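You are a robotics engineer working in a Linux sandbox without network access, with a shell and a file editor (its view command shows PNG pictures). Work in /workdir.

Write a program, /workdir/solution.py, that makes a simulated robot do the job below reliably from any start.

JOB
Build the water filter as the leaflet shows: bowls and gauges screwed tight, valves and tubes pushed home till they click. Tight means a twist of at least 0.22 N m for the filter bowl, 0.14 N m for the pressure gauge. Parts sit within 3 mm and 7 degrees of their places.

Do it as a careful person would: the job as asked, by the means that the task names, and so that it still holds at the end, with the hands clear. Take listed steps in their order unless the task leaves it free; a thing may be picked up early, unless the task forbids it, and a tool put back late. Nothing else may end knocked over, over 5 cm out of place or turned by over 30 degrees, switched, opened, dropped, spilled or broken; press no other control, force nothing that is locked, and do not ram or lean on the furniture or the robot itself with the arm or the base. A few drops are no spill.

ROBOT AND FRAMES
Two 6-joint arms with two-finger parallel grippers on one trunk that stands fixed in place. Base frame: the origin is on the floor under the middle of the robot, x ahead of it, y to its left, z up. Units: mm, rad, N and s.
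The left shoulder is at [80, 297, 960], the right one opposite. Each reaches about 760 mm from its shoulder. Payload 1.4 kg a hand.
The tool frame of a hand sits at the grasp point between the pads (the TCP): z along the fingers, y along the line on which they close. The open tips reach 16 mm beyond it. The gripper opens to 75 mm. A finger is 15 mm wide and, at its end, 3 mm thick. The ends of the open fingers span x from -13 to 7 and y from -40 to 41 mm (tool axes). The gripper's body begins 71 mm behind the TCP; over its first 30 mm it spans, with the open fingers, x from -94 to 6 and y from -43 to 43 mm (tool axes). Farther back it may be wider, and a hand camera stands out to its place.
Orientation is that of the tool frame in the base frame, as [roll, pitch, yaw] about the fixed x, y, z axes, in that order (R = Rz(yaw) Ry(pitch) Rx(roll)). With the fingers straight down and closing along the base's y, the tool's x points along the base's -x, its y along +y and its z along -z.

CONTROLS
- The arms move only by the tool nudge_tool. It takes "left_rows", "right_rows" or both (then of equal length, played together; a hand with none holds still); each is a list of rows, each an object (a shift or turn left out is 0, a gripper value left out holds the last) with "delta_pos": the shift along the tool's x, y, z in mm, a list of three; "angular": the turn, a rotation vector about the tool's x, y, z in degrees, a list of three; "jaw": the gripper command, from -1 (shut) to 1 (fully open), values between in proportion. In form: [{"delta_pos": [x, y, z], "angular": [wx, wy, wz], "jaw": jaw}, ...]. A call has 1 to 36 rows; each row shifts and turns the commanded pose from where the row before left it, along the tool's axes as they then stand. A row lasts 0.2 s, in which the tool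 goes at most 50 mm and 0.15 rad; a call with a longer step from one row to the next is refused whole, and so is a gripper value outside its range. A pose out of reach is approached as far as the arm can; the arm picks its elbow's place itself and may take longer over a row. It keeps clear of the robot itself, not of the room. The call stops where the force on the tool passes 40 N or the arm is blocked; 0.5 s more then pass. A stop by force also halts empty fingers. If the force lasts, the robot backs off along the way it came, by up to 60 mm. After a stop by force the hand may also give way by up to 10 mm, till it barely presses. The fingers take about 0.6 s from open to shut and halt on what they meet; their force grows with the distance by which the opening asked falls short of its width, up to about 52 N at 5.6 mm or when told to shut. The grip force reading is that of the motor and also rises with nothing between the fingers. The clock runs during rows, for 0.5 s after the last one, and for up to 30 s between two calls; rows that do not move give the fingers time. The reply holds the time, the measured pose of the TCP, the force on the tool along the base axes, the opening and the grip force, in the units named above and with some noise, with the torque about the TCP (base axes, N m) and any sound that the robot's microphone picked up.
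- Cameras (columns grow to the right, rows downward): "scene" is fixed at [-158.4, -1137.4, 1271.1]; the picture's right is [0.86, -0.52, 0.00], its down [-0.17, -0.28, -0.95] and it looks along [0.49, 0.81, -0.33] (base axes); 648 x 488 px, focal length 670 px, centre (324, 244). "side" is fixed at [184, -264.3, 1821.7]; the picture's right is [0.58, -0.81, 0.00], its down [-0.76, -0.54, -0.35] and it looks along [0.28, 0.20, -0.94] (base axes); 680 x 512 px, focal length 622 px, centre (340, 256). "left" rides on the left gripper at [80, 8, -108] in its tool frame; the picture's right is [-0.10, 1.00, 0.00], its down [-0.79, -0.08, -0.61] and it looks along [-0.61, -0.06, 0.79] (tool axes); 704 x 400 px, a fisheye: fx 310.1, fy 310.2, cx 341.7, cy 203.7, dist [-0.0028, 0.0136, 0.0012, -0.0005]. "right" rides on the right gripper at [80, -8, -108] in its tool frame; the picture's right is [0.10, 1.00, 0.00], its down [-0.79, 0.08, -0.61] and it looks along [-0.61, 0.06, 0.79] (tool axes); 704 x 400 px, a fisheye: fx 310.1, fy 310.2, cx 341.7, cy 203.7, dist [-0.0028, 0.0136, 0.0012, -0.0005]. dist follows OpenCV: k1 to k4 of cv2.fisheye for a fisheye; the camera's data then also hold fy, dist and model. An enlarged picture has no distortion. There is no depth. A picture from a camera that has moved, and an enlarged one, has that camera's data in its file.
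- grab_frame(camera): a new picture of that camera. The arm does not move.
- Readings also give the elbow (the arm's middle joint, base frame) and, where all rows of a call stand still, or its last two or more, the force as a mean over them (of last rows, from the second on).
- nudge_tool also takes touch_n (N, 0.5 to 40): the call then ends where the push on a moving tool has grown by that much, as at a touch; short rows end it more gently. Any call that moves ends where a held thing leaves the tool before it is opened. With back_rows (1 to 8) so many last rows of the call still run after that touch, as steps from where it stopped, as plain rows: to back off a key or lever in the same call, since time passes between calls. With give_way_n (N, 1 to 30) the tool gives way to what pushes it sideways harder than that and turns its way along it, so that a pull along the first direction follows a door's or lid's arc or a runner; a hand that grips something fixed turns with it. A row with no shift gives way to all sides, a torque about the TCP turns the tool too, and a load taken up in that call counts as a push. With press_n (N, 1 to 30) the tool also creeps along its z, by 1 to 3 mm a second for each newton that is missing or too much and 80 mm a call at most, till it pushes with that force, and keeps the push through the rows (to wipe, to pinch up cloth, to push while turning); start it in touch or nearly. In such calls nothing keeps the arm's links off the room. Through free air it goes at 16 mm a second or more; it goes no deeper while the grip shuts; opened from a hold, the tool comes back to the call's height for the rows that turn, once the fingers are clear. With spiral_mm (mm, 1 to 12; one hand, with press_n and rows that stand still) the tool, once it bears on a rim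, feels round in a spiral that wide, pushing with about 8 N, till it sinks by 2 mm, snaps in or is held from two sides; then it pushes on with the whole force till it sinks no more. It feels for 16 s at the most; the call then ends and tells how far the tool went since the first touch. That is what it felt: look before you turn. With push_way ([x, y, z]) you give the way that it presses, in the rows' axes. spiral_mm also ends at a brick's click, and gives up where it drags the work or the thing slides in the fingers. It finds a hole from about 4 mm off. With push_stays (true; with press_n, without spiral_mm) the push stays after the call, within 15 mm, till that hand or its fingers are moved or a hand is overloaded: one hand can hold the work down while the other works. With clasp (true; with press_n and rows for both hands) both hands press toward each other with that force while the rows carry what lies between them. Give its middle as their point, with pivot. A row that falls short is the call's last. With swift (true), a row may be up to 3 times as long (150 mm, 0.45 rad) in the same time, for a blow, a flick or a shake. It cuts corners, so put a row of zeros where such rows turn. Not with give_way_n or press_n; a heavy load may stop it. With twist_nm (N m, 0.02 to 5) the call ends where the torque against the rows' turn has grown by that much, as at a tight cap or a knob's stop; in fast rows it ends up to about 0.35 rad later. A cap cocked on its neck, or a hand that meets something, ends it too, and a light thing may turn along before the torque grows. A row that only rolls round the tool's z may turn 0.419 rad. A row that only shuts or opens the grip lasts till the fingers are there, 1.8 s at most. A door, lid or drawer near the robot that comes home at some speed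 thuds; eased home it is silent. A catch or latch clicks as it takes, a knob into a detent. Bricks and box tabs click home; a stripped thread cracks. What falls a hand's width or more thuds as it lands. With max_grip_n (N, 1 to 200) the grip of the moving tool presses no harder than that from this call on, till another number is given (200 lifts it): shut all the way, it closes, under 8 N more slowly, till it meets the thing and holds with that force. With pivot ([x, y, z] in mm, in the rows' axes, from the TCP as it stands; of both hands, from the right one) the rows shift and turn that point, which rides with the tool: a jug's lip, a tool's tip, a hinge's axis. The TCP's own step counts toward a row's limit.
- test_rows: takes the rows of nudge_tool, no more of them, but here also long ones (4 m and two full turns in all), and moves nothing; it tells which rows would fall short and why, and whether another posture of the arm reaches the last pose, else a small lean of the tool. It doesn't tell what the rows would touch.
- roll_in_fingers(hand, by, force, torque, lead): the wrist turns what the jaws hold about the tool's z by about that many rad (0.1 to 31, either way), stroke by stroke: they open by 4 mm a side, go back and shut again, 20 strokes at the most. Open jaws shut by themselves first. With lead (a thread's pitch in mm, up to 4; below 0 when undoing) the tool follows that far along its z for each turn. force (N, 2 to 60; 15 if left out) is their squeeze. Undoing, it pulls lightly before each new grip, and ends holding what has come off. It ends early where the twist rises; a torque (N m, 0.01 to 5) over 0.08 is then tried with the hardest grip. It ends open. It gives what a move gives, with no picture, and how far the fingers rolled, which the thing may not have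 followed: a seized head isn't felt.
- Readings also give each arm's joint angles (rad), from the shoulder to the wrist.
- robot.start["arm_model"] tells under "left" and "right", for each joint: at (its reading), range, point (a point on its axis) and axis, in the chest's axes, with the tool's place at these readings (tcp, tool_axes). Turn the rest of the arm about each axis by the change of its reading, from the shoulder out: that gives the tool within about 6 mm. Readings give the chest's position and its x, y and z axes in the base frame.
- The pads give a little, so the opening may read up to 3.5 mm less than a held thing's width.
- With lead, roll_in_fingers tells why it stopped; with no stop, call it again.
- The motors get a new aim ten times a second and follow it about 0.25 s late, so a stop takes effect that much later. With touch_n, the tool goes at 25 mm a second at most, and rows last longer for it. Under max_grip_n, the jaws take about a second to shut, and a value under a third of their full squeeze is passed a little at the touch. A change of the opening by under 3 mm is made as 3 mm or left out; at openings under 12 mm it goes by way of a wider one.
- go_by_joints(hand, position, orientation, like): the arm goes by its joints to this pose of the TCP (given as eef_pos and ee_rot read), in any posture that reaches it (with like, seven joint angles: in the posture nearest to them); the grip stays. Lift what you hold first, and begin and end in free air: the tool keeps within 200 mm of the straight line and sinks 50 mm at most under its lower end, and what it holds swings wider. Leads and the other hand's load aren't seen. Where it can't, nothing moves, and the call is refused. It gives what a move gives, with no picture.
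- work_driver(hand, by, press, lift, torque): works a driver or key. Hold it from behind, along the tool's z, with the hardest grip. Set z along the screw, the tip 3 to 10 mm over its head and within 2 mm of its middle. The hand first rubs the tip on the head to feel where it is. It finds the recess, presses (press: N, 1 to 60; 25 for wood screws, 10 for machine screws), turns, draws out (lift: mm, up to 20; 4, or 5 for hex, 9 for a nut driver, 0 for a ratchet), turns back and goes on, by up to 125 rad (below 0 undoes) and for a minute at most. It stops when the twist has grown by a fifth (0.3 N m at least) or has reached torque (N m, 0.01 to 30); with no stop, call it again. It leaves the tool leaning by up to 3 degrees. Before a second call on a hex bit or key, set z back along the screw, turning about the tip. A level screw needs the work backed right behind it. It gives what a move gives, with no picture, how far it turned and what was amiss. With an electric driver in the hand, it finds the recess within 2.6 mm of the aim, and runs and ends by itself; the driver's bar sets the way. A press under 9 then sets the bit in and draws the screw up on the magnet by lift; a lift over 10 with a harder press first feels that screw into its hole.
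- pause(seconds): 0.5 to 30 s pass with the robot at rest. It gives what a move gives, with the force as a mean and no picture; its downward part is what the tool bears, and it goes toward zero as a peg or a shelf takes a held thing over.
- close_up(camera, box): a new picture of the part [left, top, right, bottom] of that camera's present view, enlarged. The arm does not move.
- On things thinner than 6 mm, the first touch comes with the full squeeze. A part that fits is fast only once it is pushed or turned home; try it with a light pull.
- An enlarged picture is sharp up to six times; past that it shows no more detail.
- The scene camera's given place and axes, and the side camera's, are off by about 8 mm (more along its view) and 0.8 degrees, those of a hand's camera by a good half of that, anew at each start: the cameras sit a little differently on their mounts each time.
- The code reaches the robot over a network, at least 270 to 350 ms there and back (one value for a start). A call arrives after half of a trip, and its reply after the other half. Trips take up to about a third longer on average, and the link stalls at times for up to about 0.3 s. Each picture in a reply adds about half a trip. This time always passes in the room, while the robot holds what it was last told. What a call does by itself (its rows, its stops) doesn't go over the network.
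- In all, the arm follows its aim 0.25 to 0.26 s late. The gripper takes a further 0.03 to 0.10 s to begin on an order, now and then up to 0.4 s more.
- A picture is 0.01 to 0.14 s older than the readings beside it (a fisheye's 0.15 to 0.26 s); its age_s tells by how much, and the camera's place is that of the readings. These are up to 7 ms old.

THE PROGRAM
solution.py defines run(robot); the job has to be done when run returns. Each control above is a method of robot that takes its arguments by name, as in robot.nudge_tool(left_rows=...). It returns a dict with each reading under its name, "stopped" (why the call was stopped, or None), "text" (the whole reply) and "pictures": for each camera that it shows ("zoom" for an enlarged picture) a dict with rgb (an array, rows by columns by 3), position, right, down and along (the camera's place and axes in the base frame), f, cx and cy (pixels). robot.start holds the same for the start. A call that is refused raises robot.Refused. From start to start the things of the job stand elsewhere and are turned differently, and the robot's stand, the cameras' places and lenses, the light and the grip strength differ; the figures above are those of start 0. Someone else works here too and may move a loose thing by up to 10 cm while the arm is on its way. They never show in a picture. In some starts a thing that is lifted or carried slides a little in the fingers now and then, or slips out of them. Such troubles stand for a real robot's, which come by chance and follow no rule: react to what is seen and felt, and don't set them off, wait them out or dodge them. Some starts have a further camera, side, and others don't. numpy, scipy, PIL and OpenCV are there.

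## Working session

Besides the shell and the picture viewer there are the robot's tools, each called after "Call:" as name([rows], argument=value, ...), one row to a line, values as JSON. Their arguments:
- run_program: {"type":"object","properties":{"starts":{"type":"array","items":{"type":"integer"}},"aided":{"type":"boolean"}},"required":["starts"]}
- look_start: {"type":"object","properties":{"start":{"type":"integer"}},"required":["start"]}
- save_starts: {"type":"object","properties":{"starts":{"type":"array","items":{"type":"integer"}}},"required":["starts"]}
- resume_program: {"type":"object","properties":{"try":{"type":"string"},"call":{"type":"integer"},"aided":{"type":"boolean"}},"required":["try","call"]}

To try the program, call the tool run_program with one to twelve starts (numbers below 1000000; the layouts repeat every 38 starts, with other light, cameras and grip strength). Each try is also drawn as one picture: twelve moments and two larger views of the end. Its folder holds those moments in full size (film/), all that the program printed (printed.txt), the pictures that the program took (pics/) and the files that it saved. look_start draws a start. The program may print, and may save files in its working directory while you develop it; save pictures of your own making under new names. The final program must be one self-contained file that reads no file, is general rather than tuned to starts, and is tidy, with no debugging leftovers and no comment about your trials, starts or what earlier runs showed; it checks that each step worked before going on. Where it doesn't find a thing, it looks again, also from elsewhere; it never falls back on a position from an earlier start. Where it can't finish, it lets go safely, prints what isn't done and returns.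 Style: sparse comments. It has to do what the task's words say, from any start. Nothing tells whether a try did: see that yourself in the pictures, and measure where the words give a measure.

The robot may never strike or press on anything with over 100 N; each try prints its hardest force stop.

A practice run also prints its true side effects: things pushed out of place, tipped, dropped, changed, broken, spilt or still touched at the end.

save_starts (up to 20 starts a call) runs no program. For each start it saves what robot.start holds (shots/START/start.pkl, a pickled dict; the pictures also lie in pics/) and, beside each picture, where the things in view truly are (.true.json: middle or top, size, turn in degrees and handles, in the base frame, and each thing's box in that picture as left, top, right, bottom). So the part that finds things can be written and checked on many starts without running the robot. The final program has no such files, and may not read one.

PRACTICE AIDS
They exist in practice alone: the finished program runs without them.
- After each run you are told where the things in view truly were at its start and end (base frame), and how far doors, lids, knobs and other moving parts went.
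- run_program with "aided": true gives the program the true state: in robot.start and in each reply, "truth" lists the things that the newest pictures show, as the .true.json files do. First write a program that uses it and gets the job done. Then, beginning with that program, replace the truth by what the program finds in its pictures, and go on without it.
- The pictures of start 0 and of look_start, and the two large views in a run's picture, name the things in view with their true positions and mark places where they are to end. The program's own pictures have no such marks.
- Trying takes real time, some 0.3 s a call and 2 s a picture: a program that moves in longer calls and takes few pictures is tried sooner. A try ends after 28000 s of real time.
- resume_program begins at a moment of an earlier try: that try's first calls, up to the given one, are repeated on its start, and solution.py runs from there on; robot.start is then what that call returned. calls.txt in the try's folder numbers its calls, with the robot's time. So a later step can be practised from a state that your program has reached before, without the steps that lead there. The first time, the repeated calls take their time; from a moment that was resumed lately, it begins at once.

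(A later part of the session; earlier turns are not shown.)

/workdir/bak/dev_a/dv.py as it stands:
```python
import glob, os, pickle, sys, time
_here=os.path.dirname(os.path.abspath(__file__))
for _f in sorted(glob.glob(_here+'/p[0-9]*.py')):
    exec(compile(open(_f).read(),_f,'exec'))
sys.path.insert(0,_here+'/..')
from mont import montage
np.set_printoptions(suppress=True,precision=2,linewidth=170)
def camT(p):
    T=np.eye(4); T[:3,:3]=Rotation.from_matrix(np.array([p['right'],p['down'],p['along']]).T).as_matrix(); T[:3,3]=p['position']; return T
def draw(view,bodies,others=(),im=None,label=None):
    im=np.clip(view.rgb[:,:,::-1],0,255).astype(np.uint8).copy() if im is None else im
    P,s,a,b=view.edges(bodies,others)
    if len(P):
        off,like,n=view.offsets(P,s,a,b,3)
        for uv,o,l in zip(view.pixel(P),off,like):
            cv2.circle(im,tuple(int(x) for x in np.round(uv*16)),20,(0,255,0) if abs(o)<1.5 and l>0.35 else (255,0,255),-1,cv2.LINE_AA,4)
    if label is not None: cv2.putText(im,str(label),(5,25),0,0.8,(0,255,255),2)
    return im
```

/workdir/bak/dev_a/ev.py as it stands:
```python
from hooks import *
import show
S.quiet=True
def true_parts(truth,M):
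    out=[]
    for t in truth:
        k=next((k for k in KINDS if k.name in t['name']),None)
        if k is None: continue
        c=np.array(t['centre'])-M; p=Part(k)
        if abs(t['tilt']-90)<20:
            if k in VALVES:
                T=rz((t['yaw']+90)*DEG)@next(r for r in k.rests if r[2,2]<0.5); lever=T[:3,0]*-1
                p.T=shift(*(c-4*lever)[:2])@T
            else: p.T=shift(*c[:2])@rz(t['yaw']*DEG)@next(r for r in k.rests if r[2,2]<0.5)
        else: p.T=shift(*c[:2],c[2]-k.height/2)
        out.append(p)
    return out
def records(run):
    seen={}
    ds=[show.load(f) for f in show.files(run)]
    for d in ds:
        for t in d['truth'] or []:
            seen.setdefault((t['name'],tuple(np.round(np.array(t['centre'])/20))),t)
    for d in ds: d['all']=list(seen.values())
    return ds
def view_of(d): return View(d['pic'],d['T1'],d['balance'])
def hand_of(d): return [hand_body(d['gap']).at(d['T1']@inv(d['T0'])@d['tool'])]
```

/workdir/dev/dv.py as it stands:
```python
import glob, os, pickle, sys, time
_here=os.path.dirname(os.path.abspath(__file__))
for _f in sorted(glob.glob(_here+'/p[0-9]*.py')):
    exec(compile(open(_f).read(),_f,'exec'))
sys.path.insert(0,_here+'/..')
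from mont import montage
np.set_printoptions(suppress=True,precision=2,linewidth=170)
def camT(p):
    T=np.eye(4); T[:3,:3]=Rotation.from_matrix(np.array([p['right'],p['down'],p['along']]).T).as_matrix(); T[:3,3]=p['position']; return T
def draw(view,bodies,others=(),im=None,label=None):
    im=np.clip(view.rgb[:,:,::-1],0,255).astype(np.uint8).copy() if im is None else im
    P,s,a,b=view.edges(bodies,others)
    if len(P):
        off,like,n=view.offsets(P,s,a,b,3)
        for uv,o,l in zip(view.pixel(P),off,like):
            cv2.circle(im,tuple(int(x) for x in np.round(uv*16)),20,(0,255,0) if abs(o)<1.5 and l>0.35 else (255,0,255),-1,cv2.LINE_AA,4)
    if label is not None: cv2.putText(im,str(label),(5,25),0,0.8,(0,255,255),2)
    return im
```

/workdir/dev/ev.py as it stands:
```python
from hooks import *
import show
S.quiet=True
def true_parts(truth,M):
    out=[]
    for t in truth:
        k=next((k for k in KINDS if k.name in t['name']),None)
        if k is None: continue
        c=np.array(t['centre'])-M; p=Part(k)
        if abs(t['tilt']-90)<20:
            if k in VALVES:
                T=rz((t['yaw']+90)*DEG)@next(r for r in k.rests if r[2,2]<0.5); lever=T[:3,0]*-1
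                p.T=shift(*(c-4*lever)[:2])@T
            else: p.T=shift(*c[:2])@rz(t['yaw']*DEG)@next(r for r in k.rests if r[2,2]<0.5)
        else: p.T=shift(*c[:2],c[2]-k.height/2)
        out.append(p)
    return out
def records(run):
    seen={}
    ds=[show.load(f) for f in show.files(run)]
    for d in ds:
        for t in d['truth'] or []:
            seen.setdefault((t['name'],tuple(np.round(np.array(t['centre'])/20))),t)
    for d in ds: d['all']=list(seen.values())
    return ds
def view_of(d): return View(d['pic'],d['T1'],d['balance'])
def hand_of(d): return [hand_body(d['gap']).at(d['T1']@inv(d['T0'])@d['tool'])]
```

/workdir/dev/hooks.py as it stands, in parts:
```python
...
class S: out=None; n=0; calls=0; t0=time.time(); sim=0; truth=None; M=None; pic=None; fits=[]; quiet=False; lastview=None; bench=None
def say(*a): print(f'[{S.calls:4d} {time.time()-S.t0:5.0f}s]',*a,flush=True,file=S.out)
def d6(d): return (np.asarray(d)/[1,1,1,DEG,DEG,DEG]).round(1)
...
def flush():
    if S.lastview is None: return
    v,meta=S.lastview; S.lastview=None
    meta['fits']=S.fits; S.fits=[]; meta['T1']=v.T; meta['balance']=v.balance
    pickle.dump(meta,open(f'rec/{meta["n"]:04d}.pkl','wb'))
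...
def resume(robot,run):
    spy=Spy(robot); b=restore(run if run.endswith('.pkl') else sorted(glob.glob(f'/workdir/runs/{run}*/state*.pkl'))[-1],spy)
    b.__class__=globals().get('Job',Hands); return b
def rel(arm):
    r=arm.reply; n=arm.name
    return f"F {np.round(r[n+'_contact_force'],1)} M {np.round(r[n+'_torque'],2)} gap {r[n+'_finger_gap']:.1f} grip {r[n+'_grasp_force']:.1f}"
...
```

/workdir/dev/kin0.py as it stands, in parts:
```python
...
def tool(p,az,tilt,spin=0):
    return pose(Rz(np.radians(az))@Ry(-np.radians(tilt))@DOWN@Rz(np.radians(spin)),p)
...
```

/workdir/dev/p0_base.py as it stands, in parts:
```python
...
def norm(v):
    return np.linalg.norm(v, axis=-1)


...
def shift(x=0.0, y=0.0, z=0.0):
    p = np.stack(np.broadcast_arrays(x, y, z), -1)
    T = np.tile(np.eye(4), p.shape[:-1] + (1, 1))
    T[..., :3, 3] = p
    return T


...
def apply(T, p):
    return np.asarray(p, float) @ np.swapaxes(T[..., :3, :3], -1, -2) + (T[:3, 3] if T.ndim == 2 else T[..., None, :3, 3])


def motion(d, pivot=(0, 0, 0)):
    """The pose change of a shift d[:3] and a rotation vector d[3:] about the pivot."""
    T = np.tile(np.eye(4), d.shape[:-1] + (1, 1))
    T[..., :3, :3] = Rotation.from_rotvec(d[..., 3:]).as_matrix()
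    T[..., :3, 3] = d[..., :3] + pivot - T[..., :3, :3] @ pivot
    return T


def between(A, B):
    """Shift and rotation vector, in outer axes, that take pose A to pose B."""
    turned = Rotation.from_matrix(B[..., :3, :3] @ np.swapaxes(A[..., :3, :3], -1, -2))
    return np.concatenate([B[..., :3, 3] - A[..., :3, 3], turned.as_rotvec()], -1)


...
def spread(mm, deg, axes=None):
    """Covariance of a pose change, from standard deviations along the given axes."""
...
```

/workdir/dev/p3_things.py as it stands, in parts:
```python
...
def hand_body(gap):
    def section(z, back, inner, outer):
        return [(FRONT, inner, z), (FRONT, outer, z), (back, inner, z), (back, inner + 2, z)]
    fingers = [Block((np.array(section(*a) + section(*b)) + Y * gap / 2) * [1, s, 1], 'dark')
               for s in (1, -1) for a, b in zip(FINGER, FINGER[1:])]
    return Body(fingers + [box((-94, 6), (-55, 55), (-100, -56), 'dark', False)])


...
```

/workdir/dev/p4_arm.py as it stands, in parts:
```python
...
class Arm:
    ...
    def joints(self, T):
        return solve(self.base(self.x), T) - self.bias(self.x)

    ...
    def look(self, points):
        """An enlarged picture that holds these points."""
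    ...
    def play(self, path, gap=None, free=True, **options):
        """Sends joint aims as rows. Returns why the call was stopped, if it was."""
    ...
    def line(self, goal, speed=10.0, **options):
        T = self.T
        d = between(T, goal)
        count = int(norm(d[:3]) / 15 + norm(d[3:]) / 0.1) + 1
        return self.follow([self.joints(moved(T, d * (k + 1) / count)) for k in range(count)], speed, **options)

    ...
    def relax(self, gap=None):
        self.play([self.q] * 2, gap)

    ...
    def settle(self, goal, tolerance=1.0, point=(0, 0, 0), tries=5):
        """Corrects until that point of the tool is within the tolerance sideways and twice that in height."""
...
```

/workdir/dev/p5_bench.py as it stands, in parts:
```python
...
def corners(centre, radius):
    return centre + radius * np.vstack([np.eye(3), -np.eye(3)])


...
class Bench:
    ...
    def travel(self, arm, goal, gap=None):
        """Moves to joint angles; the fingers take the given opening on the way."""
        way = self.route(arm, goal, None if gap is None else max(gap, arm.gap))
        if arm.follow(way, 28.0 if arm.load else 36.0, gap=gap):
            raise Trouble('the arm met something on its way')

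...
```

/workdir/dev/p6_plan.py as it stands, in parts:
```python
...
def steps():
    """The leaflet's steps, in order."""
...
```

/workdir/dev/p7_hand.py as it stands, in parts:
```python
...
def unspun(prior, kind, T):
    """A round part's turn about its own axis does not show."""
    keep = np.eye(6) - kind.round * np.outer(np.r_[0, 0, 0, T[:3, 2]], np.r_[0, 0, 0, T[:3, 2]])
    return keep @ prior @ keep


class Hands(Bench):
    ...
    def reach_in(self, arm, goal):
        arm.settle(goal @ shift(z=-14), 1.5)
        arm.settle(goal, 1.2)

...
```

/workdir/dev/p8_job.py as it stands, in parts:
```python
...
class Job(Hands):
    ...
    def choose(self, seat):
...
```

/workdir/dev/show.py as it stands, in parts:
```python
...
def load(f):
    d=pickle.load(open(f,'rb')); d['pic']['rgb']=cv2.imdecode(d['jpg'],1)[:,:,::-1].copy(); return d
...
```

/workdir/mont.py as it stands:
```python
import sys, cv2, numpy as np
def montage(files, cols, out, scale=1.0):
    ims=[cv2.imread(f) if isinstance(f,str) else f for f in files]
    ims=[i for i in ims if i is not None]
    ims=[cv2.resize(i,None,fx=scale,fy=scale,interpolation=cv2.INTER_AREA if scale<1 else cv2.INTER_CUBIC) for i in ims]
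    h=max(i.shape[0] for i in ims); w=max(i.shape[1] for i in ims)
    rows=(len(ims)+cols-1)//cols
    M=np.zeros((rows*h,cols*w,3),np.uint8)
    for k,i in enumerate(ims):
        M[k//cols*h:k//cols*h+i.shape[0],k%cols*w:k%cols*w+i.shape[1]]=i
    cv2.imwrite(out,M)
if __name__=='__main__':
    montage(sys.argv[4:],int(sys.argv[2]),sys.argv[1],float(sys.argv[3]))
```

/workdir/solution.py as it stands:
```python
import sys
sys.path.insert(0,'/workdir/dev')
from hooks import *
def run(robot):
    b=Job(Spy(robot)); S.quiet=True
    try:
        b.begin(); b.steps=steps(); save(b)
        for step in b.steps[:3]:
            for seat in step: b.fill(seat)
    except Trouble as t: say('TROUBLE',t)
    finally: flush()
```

View /tmp/m.png

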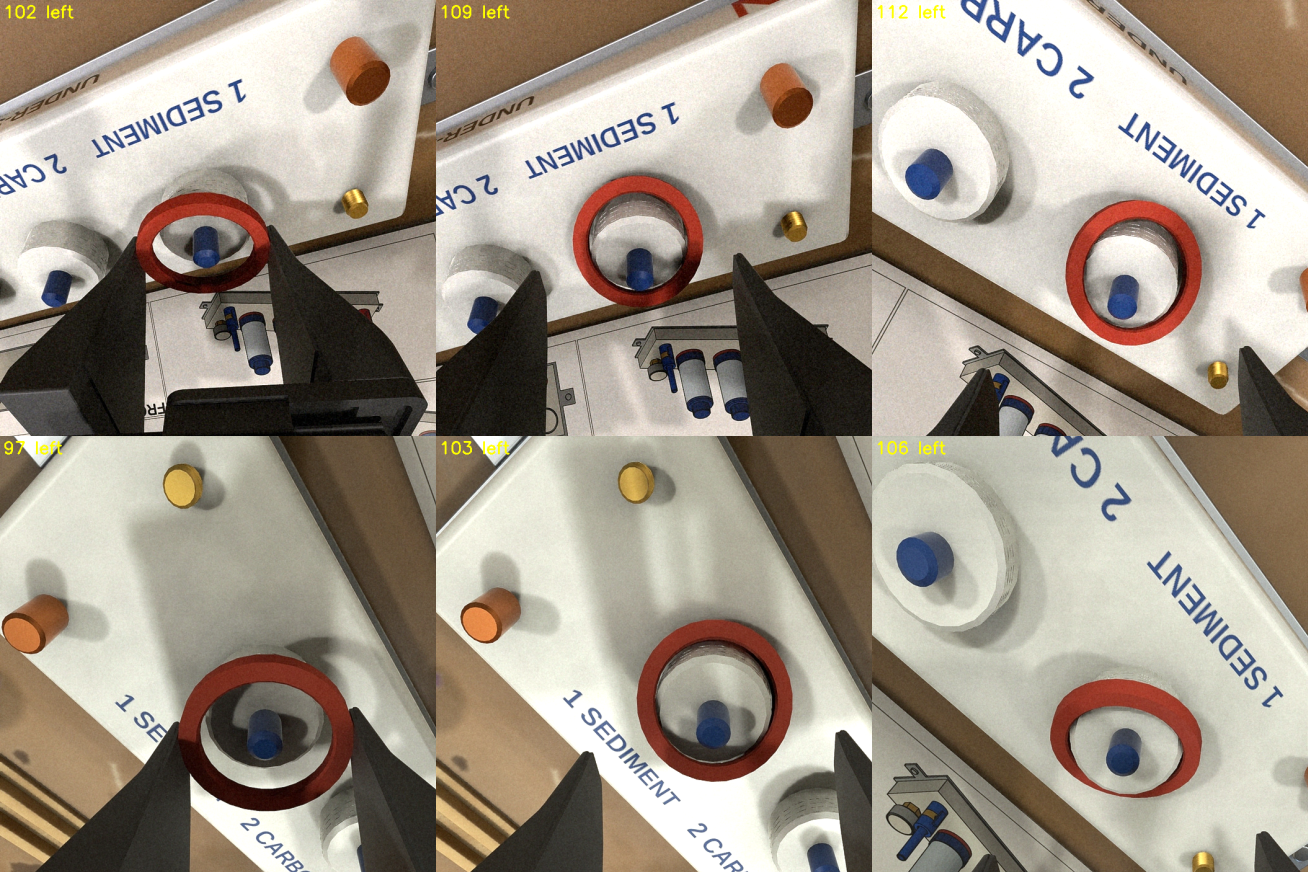

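```bash
cd /workdir/dev; cat ../runs/018_start38/solution.py; grep -v "fit \|settle" ../runs/018_start38/log.txt | cut -c1-210 | head -40
```

```text
import sys
sys.path.insert(0,'/workdir/dev')
from hooks import *
def run(robot):
    b=resume(robot,'012_start38'); S.quiet=True
    try:
      for seat,off in zip(seats()[:6],(0,2.5,4,0,2,3.5)):
        part=min([p for p in b.parts if p.kind is seat.kind and not p.fitted],key=lambda p:norm(p.centre-seat.T[:3,3]))
        c,arm,g,take,put,rest=Planner(b,part).plan(seat); say('plan',part.kind.name,arm.name,g,take,put)
        b.take(arm,part,g,take)
        goal=shift(off)@seat.T@rz(HEADINGS[put]-HEADINGS[take])
        if part.kind is GASKET:
            b.look_held(arm); say(held(arm))
            b.travel(arm,arm.joints(shift(z=seat.lift)@goal@inv(arm.load[1])))
            for k in range(2):
                arm.settle(shift(z=seat.entry+8)@goal@inv(arm.load[1]),1.2 if k else 2.5)
                b.fix(arm,b.look_held(arm,[corners(goal[:3,3],70)]),goal[:3,3]); say(held(arm))
            arm.play([arm.command]*3,46); arm.line(shift(z=12)@goal@inv(arm.load[1]),3.0); b.look_held(arm); say(held(arm),rel(arm))
            arm.load=None; arm.play([arm.command]*4,66); arm.line(arm.T@shift(z=-STANDOFF))
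        else:
            b.see_held(arm,b.look_held(arm),[2,1,2],[2,4,2])
            b.travel(arm,arm.joints(shift(z=seat.lift)@goal@inv(arm.load[1])))
            b.align(arm,shift(z=seat.entry+4)@goal); save(b)
            arm.line(shift(z=-4)@goal@inv(arm.load[1]),2.0,touch_n=4,free=False); say(held(arm),rel(arm))
            arm.press(10,spiral_mm=4); b.look_held(arm); say(held(arm))
            arm.press(25,10); b.look_held(arm); say(held(arm))
            b.let_go(arm)
        part.T=seat.T; part.fitted=True
        arm.look(corners(part.centre,70)); say(truth_of(b,arm,part)); save(b)
    finally: flush()
[  77     1s] plan gasket left 4 19 22
[  82     8s]    see gasket True (array([-148.6,   85.6,   14.5]), 'err [ 1.4 -2.4 -0.5] yaw 55/-90.0 tilt 0.7/0')
[  83    10s]    see gasket True (array([-148.6,   85.7,   14.6]), 'err [ 1.4 -2.3 -0.4] yaw 62/-90.0 tilt 0.8/0')
[  92    20s]    grip F [-1.4 -0.2  0.5] M [ 0.04 -0.03 -0.07] gap 35.4 grip 9.0
[  95    24s] held at [-148.9   85.9   38.5] lean [0.7 0.4] err [ 2.2 -3.1  4.5] yaw 31/-89.0 tilt 0.8/1
[  95    24s]    route 3 0.3s
[ 100    35s] held at [13.8 77.9 58.9] lean [-0.9  0.9] err [ 1.7 -0.1  2.9] yaw 133/-43.0 tilt 1.3/1
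[ 109    46s] held at [ 6.  79.8 51.6] lean [ 0.5 -0.2] err [ 2.  -0.2  3.6] yaw -22/-43.0 tilt 0.5/6
[ 113    53s] held at [10.5 78.7 40. ] lean [-0.3  0. ] err [ 2.5 -0.3  3. ] yaw 174/-42.0 tilt 0.3/2 F [ 6.8 -1.7 -0.6] M [ 0.01 -0.02  0.04] gap 54.7 grip 7.1
[ 117    58s] TRUE [ 8. 79. 33.] yaw -43.0 tilt 0
[ 117    59s] plan gasket right 5 5 2
[ 122    68s]    see gasket True (array([-151.5,    0.6,   14.6]), 'err [-1.5  0.6 -0.4] yaw -82/-90.0 tilt 0.6/0')
[ 125    72s]    see gasket True (array([-151.1,    0.4,   14.6]), 'err [-1.1  0.4 -0.4] yaw -90/-90.0 tilt 0.7/0')
[ 133    81s]    grip F [-3.9 -2.7  2. ] M [0.01 0.01 0.07] gap 35.7 grip 5.9
[ 136    86s] held at [-154.3   -0.6   37.2] lean [ 0.3 -0.4] err [-0.2  1.3  5.2] yaw -47/-91.0 tilt 0.5/1
[ 136    86s]    route 3 0.3s
[ 140    95s] held at [ 9.8 -0.3 55. ] lean [-0.3  0.2] err [2.8 0.7 4. ] yaw 141/-137.0 tilt 0.4/1
[ 145   101s] held at [11.7 -0.8 54.4] lean [0.  0.3] err [2.7 1.2 4.4] yaw 84/-136.0 tilt 0.3/1
[ 149   108s] held at [10.6  0.2 39.2] lean [ 0.1 -0.1] err [2.6 1.2 4.2] yaw -58/-137.0 tilt 0.1/3 F [2.8 2.1 0.4] M [-0.02  0.06  0.02] gap 54.9 grip 8.1
[ 152   112s] TRUE [ 8.  0. 33.] yaw -137.0 tilt 0
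[ 152   112s] plan gasket right 4 5 1
[ 155   117s]    see gasket True (array([-150.5,  -88.2,   14.9]), 'err [-0.5 -0.2 -0.1] yaw -101/-90.0 tilt 0.4/0')
[ 158   121s]    see gasket True (array([-150.6,  -88.2,   14.9]), 'err [-0.6 -0.2 -0.1] yaw -109/-90.0 tilt 0.4/0')
[ 163   129s]    grip F [-3.6 -0.6  1.5] M [0.   0.01 0.02] gap 35.4 grip 5.5
[ 165   133s] held at [-150.4  -88.2   39.3] lean [0. 0.] err [ 0.6 -0.2  1.3] yaw 23/-93.0 tilt 0.1/1
[ 165   133s]    route 3 0.3s
[ 170   144s] held at [ 12.1 -78.   54.7] lean [-0.1 -0.3] err [ 2.  -1.  -0.3] yaw -112/-153.0 tilt 0.4/1
[ 177   153s] held at [ 12.3 -80.8  54.8] lean [-0.1  0.1] err [ 2.3 -0.8 -0.2] yaw 145/-154.0 tilt 0.1/1
[ 181   161s] held at [ 13.4 -80.   47.6] lean [-0.4 -0.1] err [ 1.3 -0.  -1.4] yaw -163/-154.0 tilt 0.4/2 F [-5.2 -2.   4.5] M [-0.06  0.18  0.  ] gap 54.6 grip 9.0
[ 184   164s] TRUE [  8. -80.  33.] yaw -154.0 tilt 0
[ 184   165s] plan sediment cartridge left 9 0 0
[ 188   172s]    see sediment cartridge True (array([-38.5, 423.7,  42.7]), 'err [-3.5  3.7  0.7] yaw -142/81.0 tilt 0.5/0')
[ 192   176s]    see sediment cartridge True (array([-38.5, 423.6,  42.6]), 'err [-3.5  3.6  0.6] yaw -151/81.0 tilt 0.6/0')
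[ 203   185s]    grip F [-1.1 -0.3 -0.2] M [ 0.06  0.02 -0.02] gap 33.6 grip 52.3
[ 205   188s]    see_held True held at [-37.1 425.1  29.7] lean [-0.2 -0.5] err [-3.2  4.6  1.2] yaw -107/81.0 tilt 0.6/1
[ 205   189s]    route 3 0.2s
[ 209   199s]    see_held False held at [ 9.5 77.2 67.1] lean [0.1 0.3] err [-1.4  0.4  0.6] yaw 74/81.0 tilt 0.3/0
[ 218   212s]    see_held False held at [ 8.5 79.8 66.5] lean [-0.1  0.2] err [-1.5  1.   1. ] yaw 110/81.0 tilt 0.2/0
[ 219   214s]    see_held False held at [ 8.7 79.7 66.5] lean [-0.1  0.2] err [-1.4  0.9  1. ] yaw 112/81.0 tilt 0.3/0
[ 220   216s]    see_held False held at [ 8.7 79.7 66.5] lean [-0.1  0.2] err [-1.4  0.9  0. ] yaw 113/81.0 tilt 0.3/0
```

```bash
cd /workdir/dev; cat > f4.py <<'E'
from ev import *
ims=[]
for run,n in (('026_start39',102),('026_start40',97),('026_start41',88)):
    d=show.load(f'/workdir/runs/{run}/rec/{n:04d}.pkl'); v=view_of(d); tool=d['T1']@inv(d['T0'])@d['tool']
    t=min((t for t in d['truth'] if 'gasket' in t['name']),key=lambda t:norm(np.array(t['centre'])-d['M']-tool[:3,3]))
    c=np.array(t['centre'])-d['M']; T=shift(*c)@shift(z=-3)
    hand=[hand_body(55. if d['gap']<50 else d['gap']).at(tool)]
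    F=v.fit([GASKET.at(T)],[MANIFOLD]+hand,c,unspun(spread(3,5),GASKET,T)); T2=motion(F.step,c)@T
    print(run,d['gap'],'true',c,t['tilt'],F.share,F.count,d6(F.step),'in tool',apply(inv(tool),apply(T2,[0,0,3])))
    ims.append(draw(v,[GASKET.at(T2),hand_body(d['gap']).at(tool)],[]))
montage(ims,3,'/tmp/m.png',0.65)
E
OMP_NUM_THREADS=1 python3 f4.py
```

```text
026_start39 55.4 true [ 6. 79. 61.] 1 0.8791946308724832 131 [ 0.4  0.6 -0.8  0.2  0.2  0. ] in tool [ 0.82 -0.08  8.93]
026_start40 55.5 true [ 9. 81. 63.] 1 0.9415584415584416 145 [ 0.2 -0.5 -1.4 -1.2  0.6  0. ] in tool [-0.12  0.18  9.4 ]
026_start41 69.0 true [-150.   88.   15.] 0 0.95 152 [ 1.1 -1.5 -0.1 -0.5  0.5 -0. ] in tool [ 1.86 -2.31 55.94]
```

View /tmp/m.png

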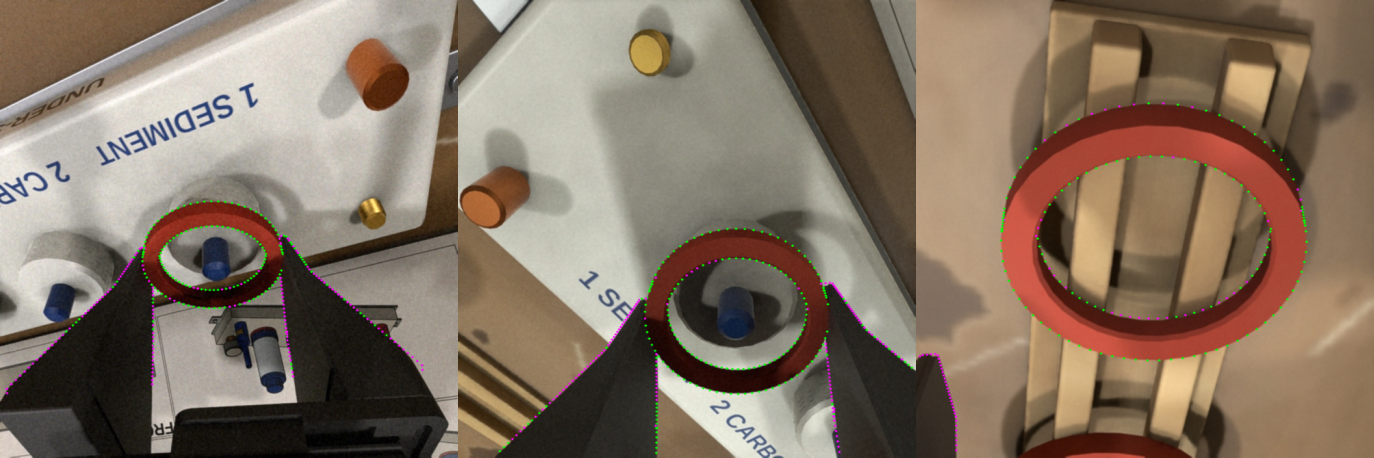

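```bash
cd /workdir/dev; ls ../runs/026_start41/*.pkl; cat > ../solution.py <<'E'
import sys
sys.path.insert(0,'/workdir/dev')
from hooks import *
def run(robot):
    b=resume(robot,'/workdir/runs/026_start41/state0079.pkl'); S.quiet=True
    try:
        seat=b.steps[0][0]; part,m=b.choose(seat); arm=m.arm; grasp=GASKET.grasps[m.grip,m.take]; back=shift(z=-STANDOFF)
        for force,deep in ((6,0),(6,-4),(12,0),(4,0)):
            b.travel(arm,arm.joints(part.T@grasp@back),69); arm.settle(part.T@grasp@back,3)
            for part.doubt in (4,1.5): b.see(arm,arm.look(corners(part.centre,45)),part,[part.T])
            b.reach_in(arm,part.T@grasp@shift(z=deep)); say('reached',d6(between(arm.T,part.T@grasp@shift(z=deep))))
            arm.play([arm.command],0.0,max_grip_n=force); say(force,deep,rel(arm)); arm.look(corners(part.centre,50))
            for k in range(2): arm.play([arm.command]*3); say('  wait',rel(arm))
            arm.look(corners(part.centre,50))
            for k in range(3): arm.line(shift(z=5)@arm.T); say('  up',rel(arm))
            arm.look(corners(arm.T[:3,3],50)); arm.line(part.T@grasp@shift(z=deep-1)); say('  down',rel(arm)); arm.relax(69); arm.line(arm.T@back)
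    finally: flush()
E
```

```text
../runs/026_start41/state0079.pkl
../runs/026_start41/state0096.pkl
```

Call:
resume_program(try="026_start41", call=79, aided=true)

```text
start 41: the program ran to its end; ended at 231 s after 95 calls; force stops 0; side effects: none; picture: runs/027_start41/film.png
truly, at the start (base frame, mm): bowl gasket middle [365.0, 73.0, 755.0], turned -90.0 degrees; sediment cartridge middle [477.0, 387.0, 782.0], turned -14.0 degrees; bowl gasket middle [365.0, -15.0, 755.0], turned -90.0 degrees; carbon cartridge middle [409.0, 202.0, 782.0], turned -73.0 degrees; bowl gasket middle [365.0, -103.0, 755.0], turned -90.0 degrees; polishing cartridge middle [301.0, 312.0, 782.0], turned 3.0 degrees; filter bowl middle [361.0, -469.0, 767.0], turned 143.0 degrees; filter bowl middle [324.0, -341.0, 767.0], turned -166.0 degrees; filter bowl middle [539.0, -248.0, 767.0], turned 163.0 degrees; pressure gauge middle [551.0, 189.0, 757.0], turned -168.0 degrees; inlet valve middle [327.0, 213.0, 751.0], turned -163.0 degrees; inlet tube middle [442.0, -380.0, 781.0], turned -90.0 degrees; pressure gauge middle [356.0, 412.0, 757.0], turned 0.0 degrees; outlet valve middle [370.0, -205.0, 751.0], turned -128.0 degrees; outlet tube middle [498.0, -380.0, 781.0], turned -90.0 degrees
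truly, at the end (base frame, mm): bowl gasket middle [389.0, 75.0, 752.0], turned -77.0 degrees; sediment cartridge middle [477.0, 387.0, 782.0], turned -14.0 degrees; bowl gasket middle [365.0, -15.0, 755.0], turned -90.0 degrees; carbon cartridge middle [409.0, 202.0, 782.0], turned -73.0 degrees; bowl gasket middle [365.0, -103.0, 755.0], turned -90.0 degrees; polishing cartridge middle [301.0, 312.0, 782.0], turned 3.0 degrees; filter bowl middle [361.0, -469.0, 767.0], turned 143.0 degrees; filter bowl middle [324.0, -341.0, 767.0], turned -166.0 degrees; filter bowl middle [539.0, -248.0, 767.0], turned 163.0 degrees; pressure gauge middle [551.0, 189.0, 757.0], turned -168.0 degrees; inlet valve middle [327.0, 213.0, 751.0], turned -163.0 degrees; inlet tube middle [442.0, -380.0, 781.0], turned -90.0 degrees; pressure gauge middle [356.0, 412.0, 757.0], turned 0.0 degrees; outlet valve middle [370.0, -205.0, 751.0], turned -128.0 degrees; outlet tube middle [498.0, -380.0, 781.0], turned -90.0 degrees; leaflet middle [704.0, -15.0, 873.0], turned -90.0 degrees
```

```bash
cd /workdir/dev; cut -c1-130 ../runs/027_start41/log.txt; ls ../runs/027_start41/rec | tr '\n' ' '
```

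```text
[  79    53s] plan gasket at [-148.   89.   15.] c4.0 left h3 t15 285>315 seat 0.3s
[  83    58s]    see gasket True (array([-148.4,   86.6,   15.1]), 'err [ 1.6 -1.4  0.1] yaw 44/-90.0 tilt 0.7/0')
[  84    59s]    see gasket True (array([-148.5,   86.5,   15. ]), 'err [ 1.5 -1.5  0. ] yaw 48/-90.0 tilt 0.7/0')
[  87    61s] reached [ 0.2  0.4 -1.3  0.2  0.2  0.1]
[  88    64s] 6 0 F [ 2.8 -1.5  3.6] M [-0.08  0.26 -0.17] gap 35.0 grip 10.2
[  91    67s]   wait F [ 1.6 -1.5  3.1] M [-0.12  0.18 -0.11] gap 35.0 grip 10.1
[  92    68s]   wait F [ 1.5 -1.1  3.7] M [-0.07  0.19 -0.13] gap 35.0 grip 9.6
[  95    71s]   up F [-1.9  2.7 -6.4] M [ 0.   -0.04 -0.11] gap 35.0 grip 9.7
[  96    72s]   up F [  2.   -0.9 -11.6] M [ 0.05 -0.01 -0.19] gap 35.0 grip 9.8
[  97    74s]   up F [-2.   1.3 -0.9] M [-0.06 -0.05 -0.01] gap 29.9 grip 6.8
[ 100    78s]   down F [ 1.6 -1.8 14.2] M [-0.04  0.25  0.05] gap 29.9 grip 6.4
[ 105    82s]    see gasket False 
[ 106    83s]    see gasket False 
[ 111    87s] reached [ 0.8 -0.1 -0.  -0.4 -0.1 -0.3]
[ 112    88s] 6 -4 F [ 2.6 -0.3  3.4] M [-0.1   0.21 -0.11] gap 34.7 grip 9.0
[ 115    91s]   wait F [ 1.3 -0.6  3.2] M [-0.09  0.21 -0.09] gap 34.7 grip 9.6
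[ 116    91s]   wait F [ 2.1 -0.6  3.6] M [-0.05  0.2  -0.07] gap 34.7 grip 9.5
[ 119    94s]   up F [-4.5  4.3 -8.1] M [-0.03  0.07 -0.13] gap 34.7 grip 9.4
[ 120    95s]   up F [ -0.5   2.1 -16. ] M [ 0.01  0.   -0.19] gap 34.7 grip 9.5
[ 121    95s]    STOP nudge_tool stopped in row 3 (left hand): the held thing left the tool; the commanded pose is now the measure
[ 121    95s]   up F [ 1.   0.  -2.2] M [ 0.   -0.07 -0.02] gap 20.7 grip 0.0
[ 124    98s]   down F [ 0.7 -1.3 11.6] M [-0.04 -0.06  0.02] gap 5.8 grip 8.3
[ 129   103s]    see gasket False 
[ 130   104s]    see gasket False 
[ 133   106s] reached [-0.1 -0.7  0.6  0.   0.1  0.2]
[ 134   107s] 12 0 F [ 4.5 -1.3  3.2] M [-0.06  0.47 -0.15] gap 45.9 grip 10.2
[ 137   110s]   wait F [ 4.4 -0.2  1.6] M [-0.03  0.39 -0.15] gap 45.9 grip 11.3
[ 138   111s]   wait F [ 4.2 -1.7  1. ] M [-0.02  0.39 -0.17] gap 45.9 grip 10.7
[ 141   113s]   up F [-2.8  3.8 -4.7] M [-0.11  0.16 -0.17] gap 45.9 grip 9.4
[ 142   114s]    STOP nudge_tool stopped in row 3 (left hand): the held thing left the tool; the commanded pose is now the measure
[ 142   114s]   up F [ 0.9 -0.5 -0.2] M [-0.11  0.14 -0.18] gap 33.7 grip 8.7
[ 143   114s]    STOP nudge_tool stopped in row 3 (left hand): the held thing left the tool; the commanded pose is now the measure
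[ 143   114s]   up F [ 1.1  0.2 -0.4] M [-0.01  0.01  0.  ] gap 18.4 grip 0.1
[ 146   117s]   down F [ 0.1  0.2 11.2] M [-0.02 -0.01  0.02] gap 6.5 grip 28.9
[ 151   122s]    see gasket False 
[ 152   123s]    see gasket False 
[ 159   128s] reached [ 0.3 -0.   1.3  0.3 -0.   0. ]
[ 160   130s] 4 0 F [ 2.5 -1.6  0.3] M [ 0.07  0.08 -0.05] gap 46.9 grip 5.1
[ 163   133s]   wait F [ 1.8 -1.4 -0.3] M [ 0.04  0.05 -0.03] gap 46.9 grip 5.0
[ 164   134s]   wait F [ 2.1 -1.8 -0.2] M [ 0.04  0.07 -0.05] gap 46.9 grip 4.8
[ 167   137s]    STOP nudge_tool stopped in row 3 (left hand): the held thing left the tool; the commanded pose is now the measure
[ 167   137s]   up F [ 0.4 -1.2 -3. ] M [-0.08 -0.04 -0.05] gap 40.1 grip 0.0
[ 168   138s]   up F [-0.6  1.  -9.7] M [ 0.    0.13 -0.08] gap 35.0 grip 6.2
[ 169   139s]    STOP nudge_tool stopped in row 3 (left hand): the held thing left the tool; the commanded pose is now the measure
[ 169   139s]   up F [ 0.8 -0.2 -0.9] M [-0.02 -0.02 -0.01] gap 19.0 grip 0.1
[ 172   145s]   down F [-0.7  0.6 14.5] M [-0.02  0.01  0.02] gap 6.8 grip 5.4
0083.pkl 0084.pkl 0090.pkl 0094.pkl 0099.pkl 0105.pkl 0106.pkl 0114.pkl 0118.pkl 0123.pkl 0129.pkl 0130.pkl 0136.pkl 0140.pkl 0145.pkl 0151.pkl 0152.pkl 0162.pkl 0166.pkl 0171.pkl 
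```

```bash
cd /workdir/dev; python3 show.py 027 3 0.62 84r 90r 99r
```

```text
(no output)
```

View /tmp/m.png

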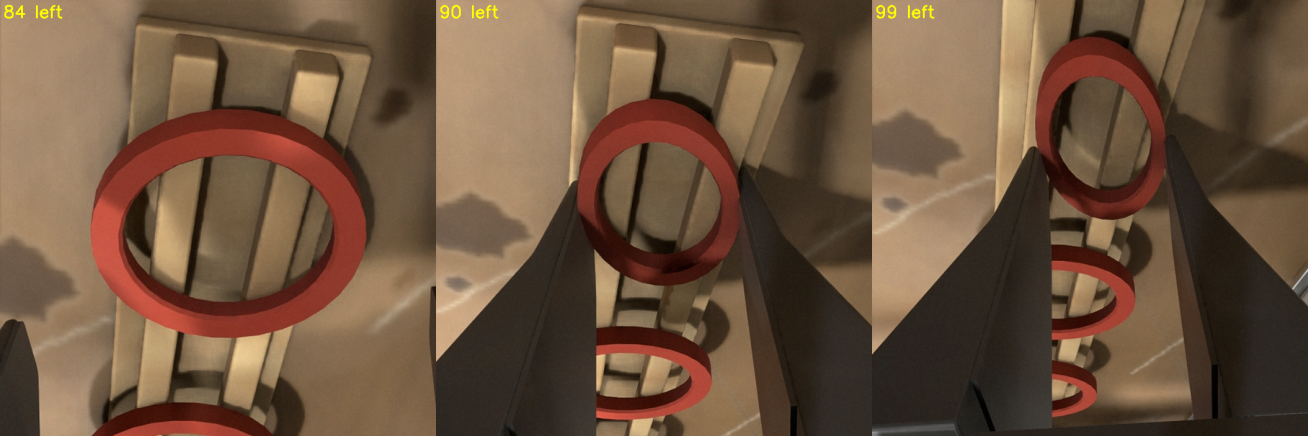

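```bash
cd /workdir/dev; cat > ../solution.py <<'E'
import sys
sys.path.insert(0,'/workdir/dev')
from hooks import *
def g(arm): r=arm.reply; return f"gap {arm.gap:.1f} grip {r[arm.name+'_grasp_force']:.1f} Fz {r[arm.name+'_contact_force'][2]:.1f}"
def z(): return [(t['centre'][0],t['centre'][2]-740,t['tilt'],t['size']) for t in S.truth if 'gasket' in t['name'] and t['centre'][1]>40]
def run(robot):
    b=resume(robot,'/workdir/runs/026_start41/state0079.pkl'); S.quiet=True
    try:
        seat=b.steps[0][0]; part,m=b.choose(seat); arm=m.arm; grasp=GASKET.grasps[m.grip,m.take]; back=shift(z=-STANDOFF)
        for gap,force in ((50,200),(46,200),(42,200),(46,6),(46,3),(0,3)):
            b.travel(arm,arm.joints(part.T@grasp@back),69); arm.settle(part.T@grasp@back,3)
            for part.doubt in (4,): b.see(arm,arm.look(corners(part.centre,45)),part,[part.T])
            b.reach_in(arm,part.T@grasp)
            arm.play([arm.command],gap,max_grip_n=force); say(gap,force,g(arm))
            arm.play([arm.command]*5); say('  wait',g(arm))
            arm.line(shift(z=15)@arm.T); arm.look(corners(arm.T[:3,3],50)); say('  up',g(arm),z())
            for k in range(2): arm.play([arm.command]*20); say('  wait',g(arm))
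            arm.look(corners(arm.T[:3,3],50)); say(z()); arm.line(part.T@grasp@shift(z=-1)); arm.relax(69); arm.line(arm.T@back)
    finally: flush()
E
```

```text
(no output)
```

Call:
resume_program(try="026_start41", call=79, aided=true)

```text
start 41: the program ran to its end; ended at 308 s after 122 calls; force stops 0; side effects: none; picture: runs/028_start41/film.png
truly, at the start (base frame, mm): bowl gasket middle [365.0, 73.0, 755.0], turned -90.0 degrees; sediment cartridge middle [477.0, 387.0, 782.0], turned -14.0 degrees; bowl gasket middle [365.0, -15.0, 755.0], turned -90.0 degrees; carbon cartridge middle [409.0, 202.0, 782.0], turned -73.0 degrees; bowl gasket middle [365.0, -103.0, 755.0], turned -90.0 degrees; polishing cartridge middle [301.0, 312.0, 782.0], turned 3.0 degrees; filter bowl middle [361.0, -469.0, 767.0], turned 143.0 degrees; filter bowl middle [324.0, -341.0, 767.0], turned -166.0 degrees; filter bowl middle [539.0, -248.0, 767.0], turned 163.0 degrees; pressure gauge middle [551.0, 189.0, 757.0], turned -168.0 degrees; inlet valve middle [327.0, 213.0, 751.0], turned -163.0 degrees; inlet tube middle [442.0, -380.0, 781.0], turned -90.0 degrees; pressure gauge middle [356.0, 412.0, 757.0], turned 0.0 degrees; outlet valve middle [370.0, -205.0, 751.0], turned -128.0 degrees; outlet tube middle [498.0, -380.0, 781.0], turned -90.0 degrees
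truly, at the end (base frame, mm): bowl gasket middle [354.0, 74.0, 755.0], turned -85.0 degrees; sediment cartridge middle [477.0, 387.0, 782.0], turned -14.0 degrees; bowl gasket middle [365.0, -15.0, 755.0], turned -90.0 degrees; carbon cartridge middle [409.0, 202.0, 782.0], turned -73.0 degrees; bowl gasket middle [365.0, -103.0, 755.0], turned -90.0 degrees; polishing cartridge middle [301.0, 312.0, 782.0], turned 3.0 degrees; filter bowl middle [361.0, -469.0, 767.0], turned 143.0 degrees; filter bowl middle [324.0, -341.0, 767.0], turned -166.0 degrees; filter bowl middle [539.0, -248.0, 767.0], turned 163.0 degrees; pressure gauge middle [551.0, 189.0, 757.0], turned -168.0 degrees; inlet valve middle [327.0, 213.0, 751.0], turned -163.0 degrees; inlet tube middle [442.0, -380.0, 781.0], turned -90.0 degrees; pressure gauge middle [356.0, 412.0, 757.0], turned 0.0 degrees; outlet valve middle [370.0, -205.0, 751.0], turned -128.0 degrees; outlet tube middle [498.0, -380.0, 781.0], turned -90.0 degrees; leaflet middle [704.0, -15.0, 873.0], turned -90.0 degrees
```

```bash
cd /workdir/dev; cut -c1-130 ../runs/028_start41/log.txt; python3 - <<'E'
import pickle,glob
for r in ('026_start39','026_start40','018_start38'):
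    print(r,[(d['n'],round(d['gap'],1)) for d in (pickle.load(open(f,'rb')) for f in sorted(glob.glob(f'/workdir/runs/{r}/rec/*.pkl'))) if 85<d['n']<152])
E
```

```text
[  79     1s] plan gasket at [-148.   89.   15.] c4.0 left h3 t15 285>315 seat 0.3s
[  83     9s]    see gasket True (array([-148.5,   86.6,   15.2]), 'err [ 1.5 -1.4  0.2] yaw 48/-90.0 tilt 0.7/0')
[  87    15s] 50 200 gap 50.3 grip 1.1 Fz 2.6
[  88    17s]   wait gap 50.3 grip 1.6 Fz 1.3
[  91    23s]   up gap 50.0 grip 0.4 Fz -3.4 [(364.0, 15.0, 0, [56.0, 56.0, 6.0])]
[  92    26s]   wait gap 50.0 grip 0.1 Fz -3.5
[  93    30s]   wait gap 50.0 grip 0.1 Fz -1.6
[  95    32s] [(364.0, 15.0, 0, [56.0, 56.0, 6.0])]
[ 101    40s]    see gasket True (array([-149.1,   86.4,   15. ]), 'err [ 1.9 -1.6 -0. ] yaw 47/-87.0 tilt 0.8/0')
[ 105    44s] 46 200 gap 46.2 grip 0.6 Fz 1.6
[ 106    47s]   wait gap 46.2 grip 1.0 Fz 2.2
[ 109    53s]   up gap 46.2 grip 0.0 Fz -3.0 [(363.0, 15.0, 0, [56.0, 56.0, 6.0])]
[ 110    60s]   wait gap 46.2 grip 0.8 Fz -2.7
[ 111    65s]   wait gap 46.2 grip 0.2 Fz -2.6
[ 113    69s] [(363.0, 15.0, 0, [56.0, 56.0, 6.0])]
[ 119    79s]    see gasket True (array([-147.8,   86.5,   15. ]), 'err [ 2.2 -0.5  0. ] yaw 49/-87.0 tilt 0.8/0')
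[ 126    86s] 42 200 gap 45.6 grip 26.2 Fz 0.1
[ 127    89s]   wait gap 45.6 grip 26.1 Fz 1.7
[ 128    93s]    STOP nudge_tool stopped in row 5 (left hand): the held thing left the tool; the commanded pose is now the measure
[ 130    96s]   up gap 42.5 grip 0.1 Fz -0.7 [(367.0, 15.0, 0, [56.0, 56.0, 6.0])]
[ 131   100s]   wait gap 42.5 grip 0.0 Fz -0.4
[ 132   104s]   wait gap 42.5 grip 0.1 Fz -0.7
[ 134   107s] [(367.0, 15.0, 0, [56.0, 56.0, 6.0])]
[ 140   117s]    see gasket True (array([-152. ,   87.5,   15.1]), 'err [ 3.  -0.5  0.1] yaw 48/-85.0 tilt 0.9/0')
[ 144   124s] 46 6 gap 45.6 grip 1.1 Fz 2.1
[ 145   128s]   wait gap 45.6 grip 0.7 Fz 1.2
[ 148   134s]   up gap 45.9 grip 0.3 Fz -3.5 [(360.0, 15.0, 0, [56.0, 56.0, 6.0])]
[ 149   142s]   wait gap 45.9 grip 0.5 Fz -2.4
[ 150   150s]   wait gap 45.6 grip 0.1 Fz -1.6
[ 152   152s] [(360.0, 15.0, 0, [56.0, 56.0, 6.0])]
[ 159   163s]    see gasket True (array([-151.9,   89.1,   15.1]), 'err [ 2.1 -1.9  0.1] yaw 48/-86.0 tilt 0.8/0')
[ 167   171s] 46 3 gap 44.5 grip 1.3 Fz 0.4
[ 168   174s]   wait gap 44.5 grip 1.4 Fz -1.0
[ 171   180s]   up gap 44.5 grip 0.5 Fz -2.4 [(362.0, 20.0, 0, [56.0, 56.0, 6.0])]
[ 172   184s]   wait gap 44.5 grip 0.8 Fz -2.0
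[ 173   188s]   wait gap 44.5 grip 0.7 Fz -3.0
[ 175   191s] [(362.0, 21.0, 0, [56.0, 56.0, 6.0])]
[ 181   203s]    see gasket True (array([-149.6,   90.1,   15.1]), 'err [ 2.4 -0.9  0.1] yaw 48/-86.0 tilt 0.8/0')
[ 190   215s] 0 3 gap 46.2 grip 8.8 Fz 1.4
[ 191   218s]   wait gap 46.2 grip 5.7 Fz -0.4
[ 194   225s]   up gap 33.7 grip 2.9 Fz -3.2 [(363.0, 17.0, 1, [56.0, 56.0, 6.0])]
[ 195   232s]   wait gap 34.0 grip 3.5 Fz -2.2
[ 196   239s]   wait gap 34.0 grip 3.3 Fz -0.7
[ 198   242s] [(364.0, 18.0, 1, [56.0, 56.0, 6.0])]
026_start39 [(86, 69.0), (89, 69.0), (99, 54.1), (102, 55.4), (109, 68.7), (112, 68.7), (115, 68.7)]
026_start40 [(93, 55.5), (97, 55.5), (103, 69.4), (106, 69.4), (109, 69.4)]
018_start38 [(95, 29.8), (100, 54.1), (109, 54.7), (113, 54.7), (117, 65.8), (122, 69.0), (125, 69.0), (136, 30.6), (140, 54.2), (145, 54.9), (149, 54.9)]
```

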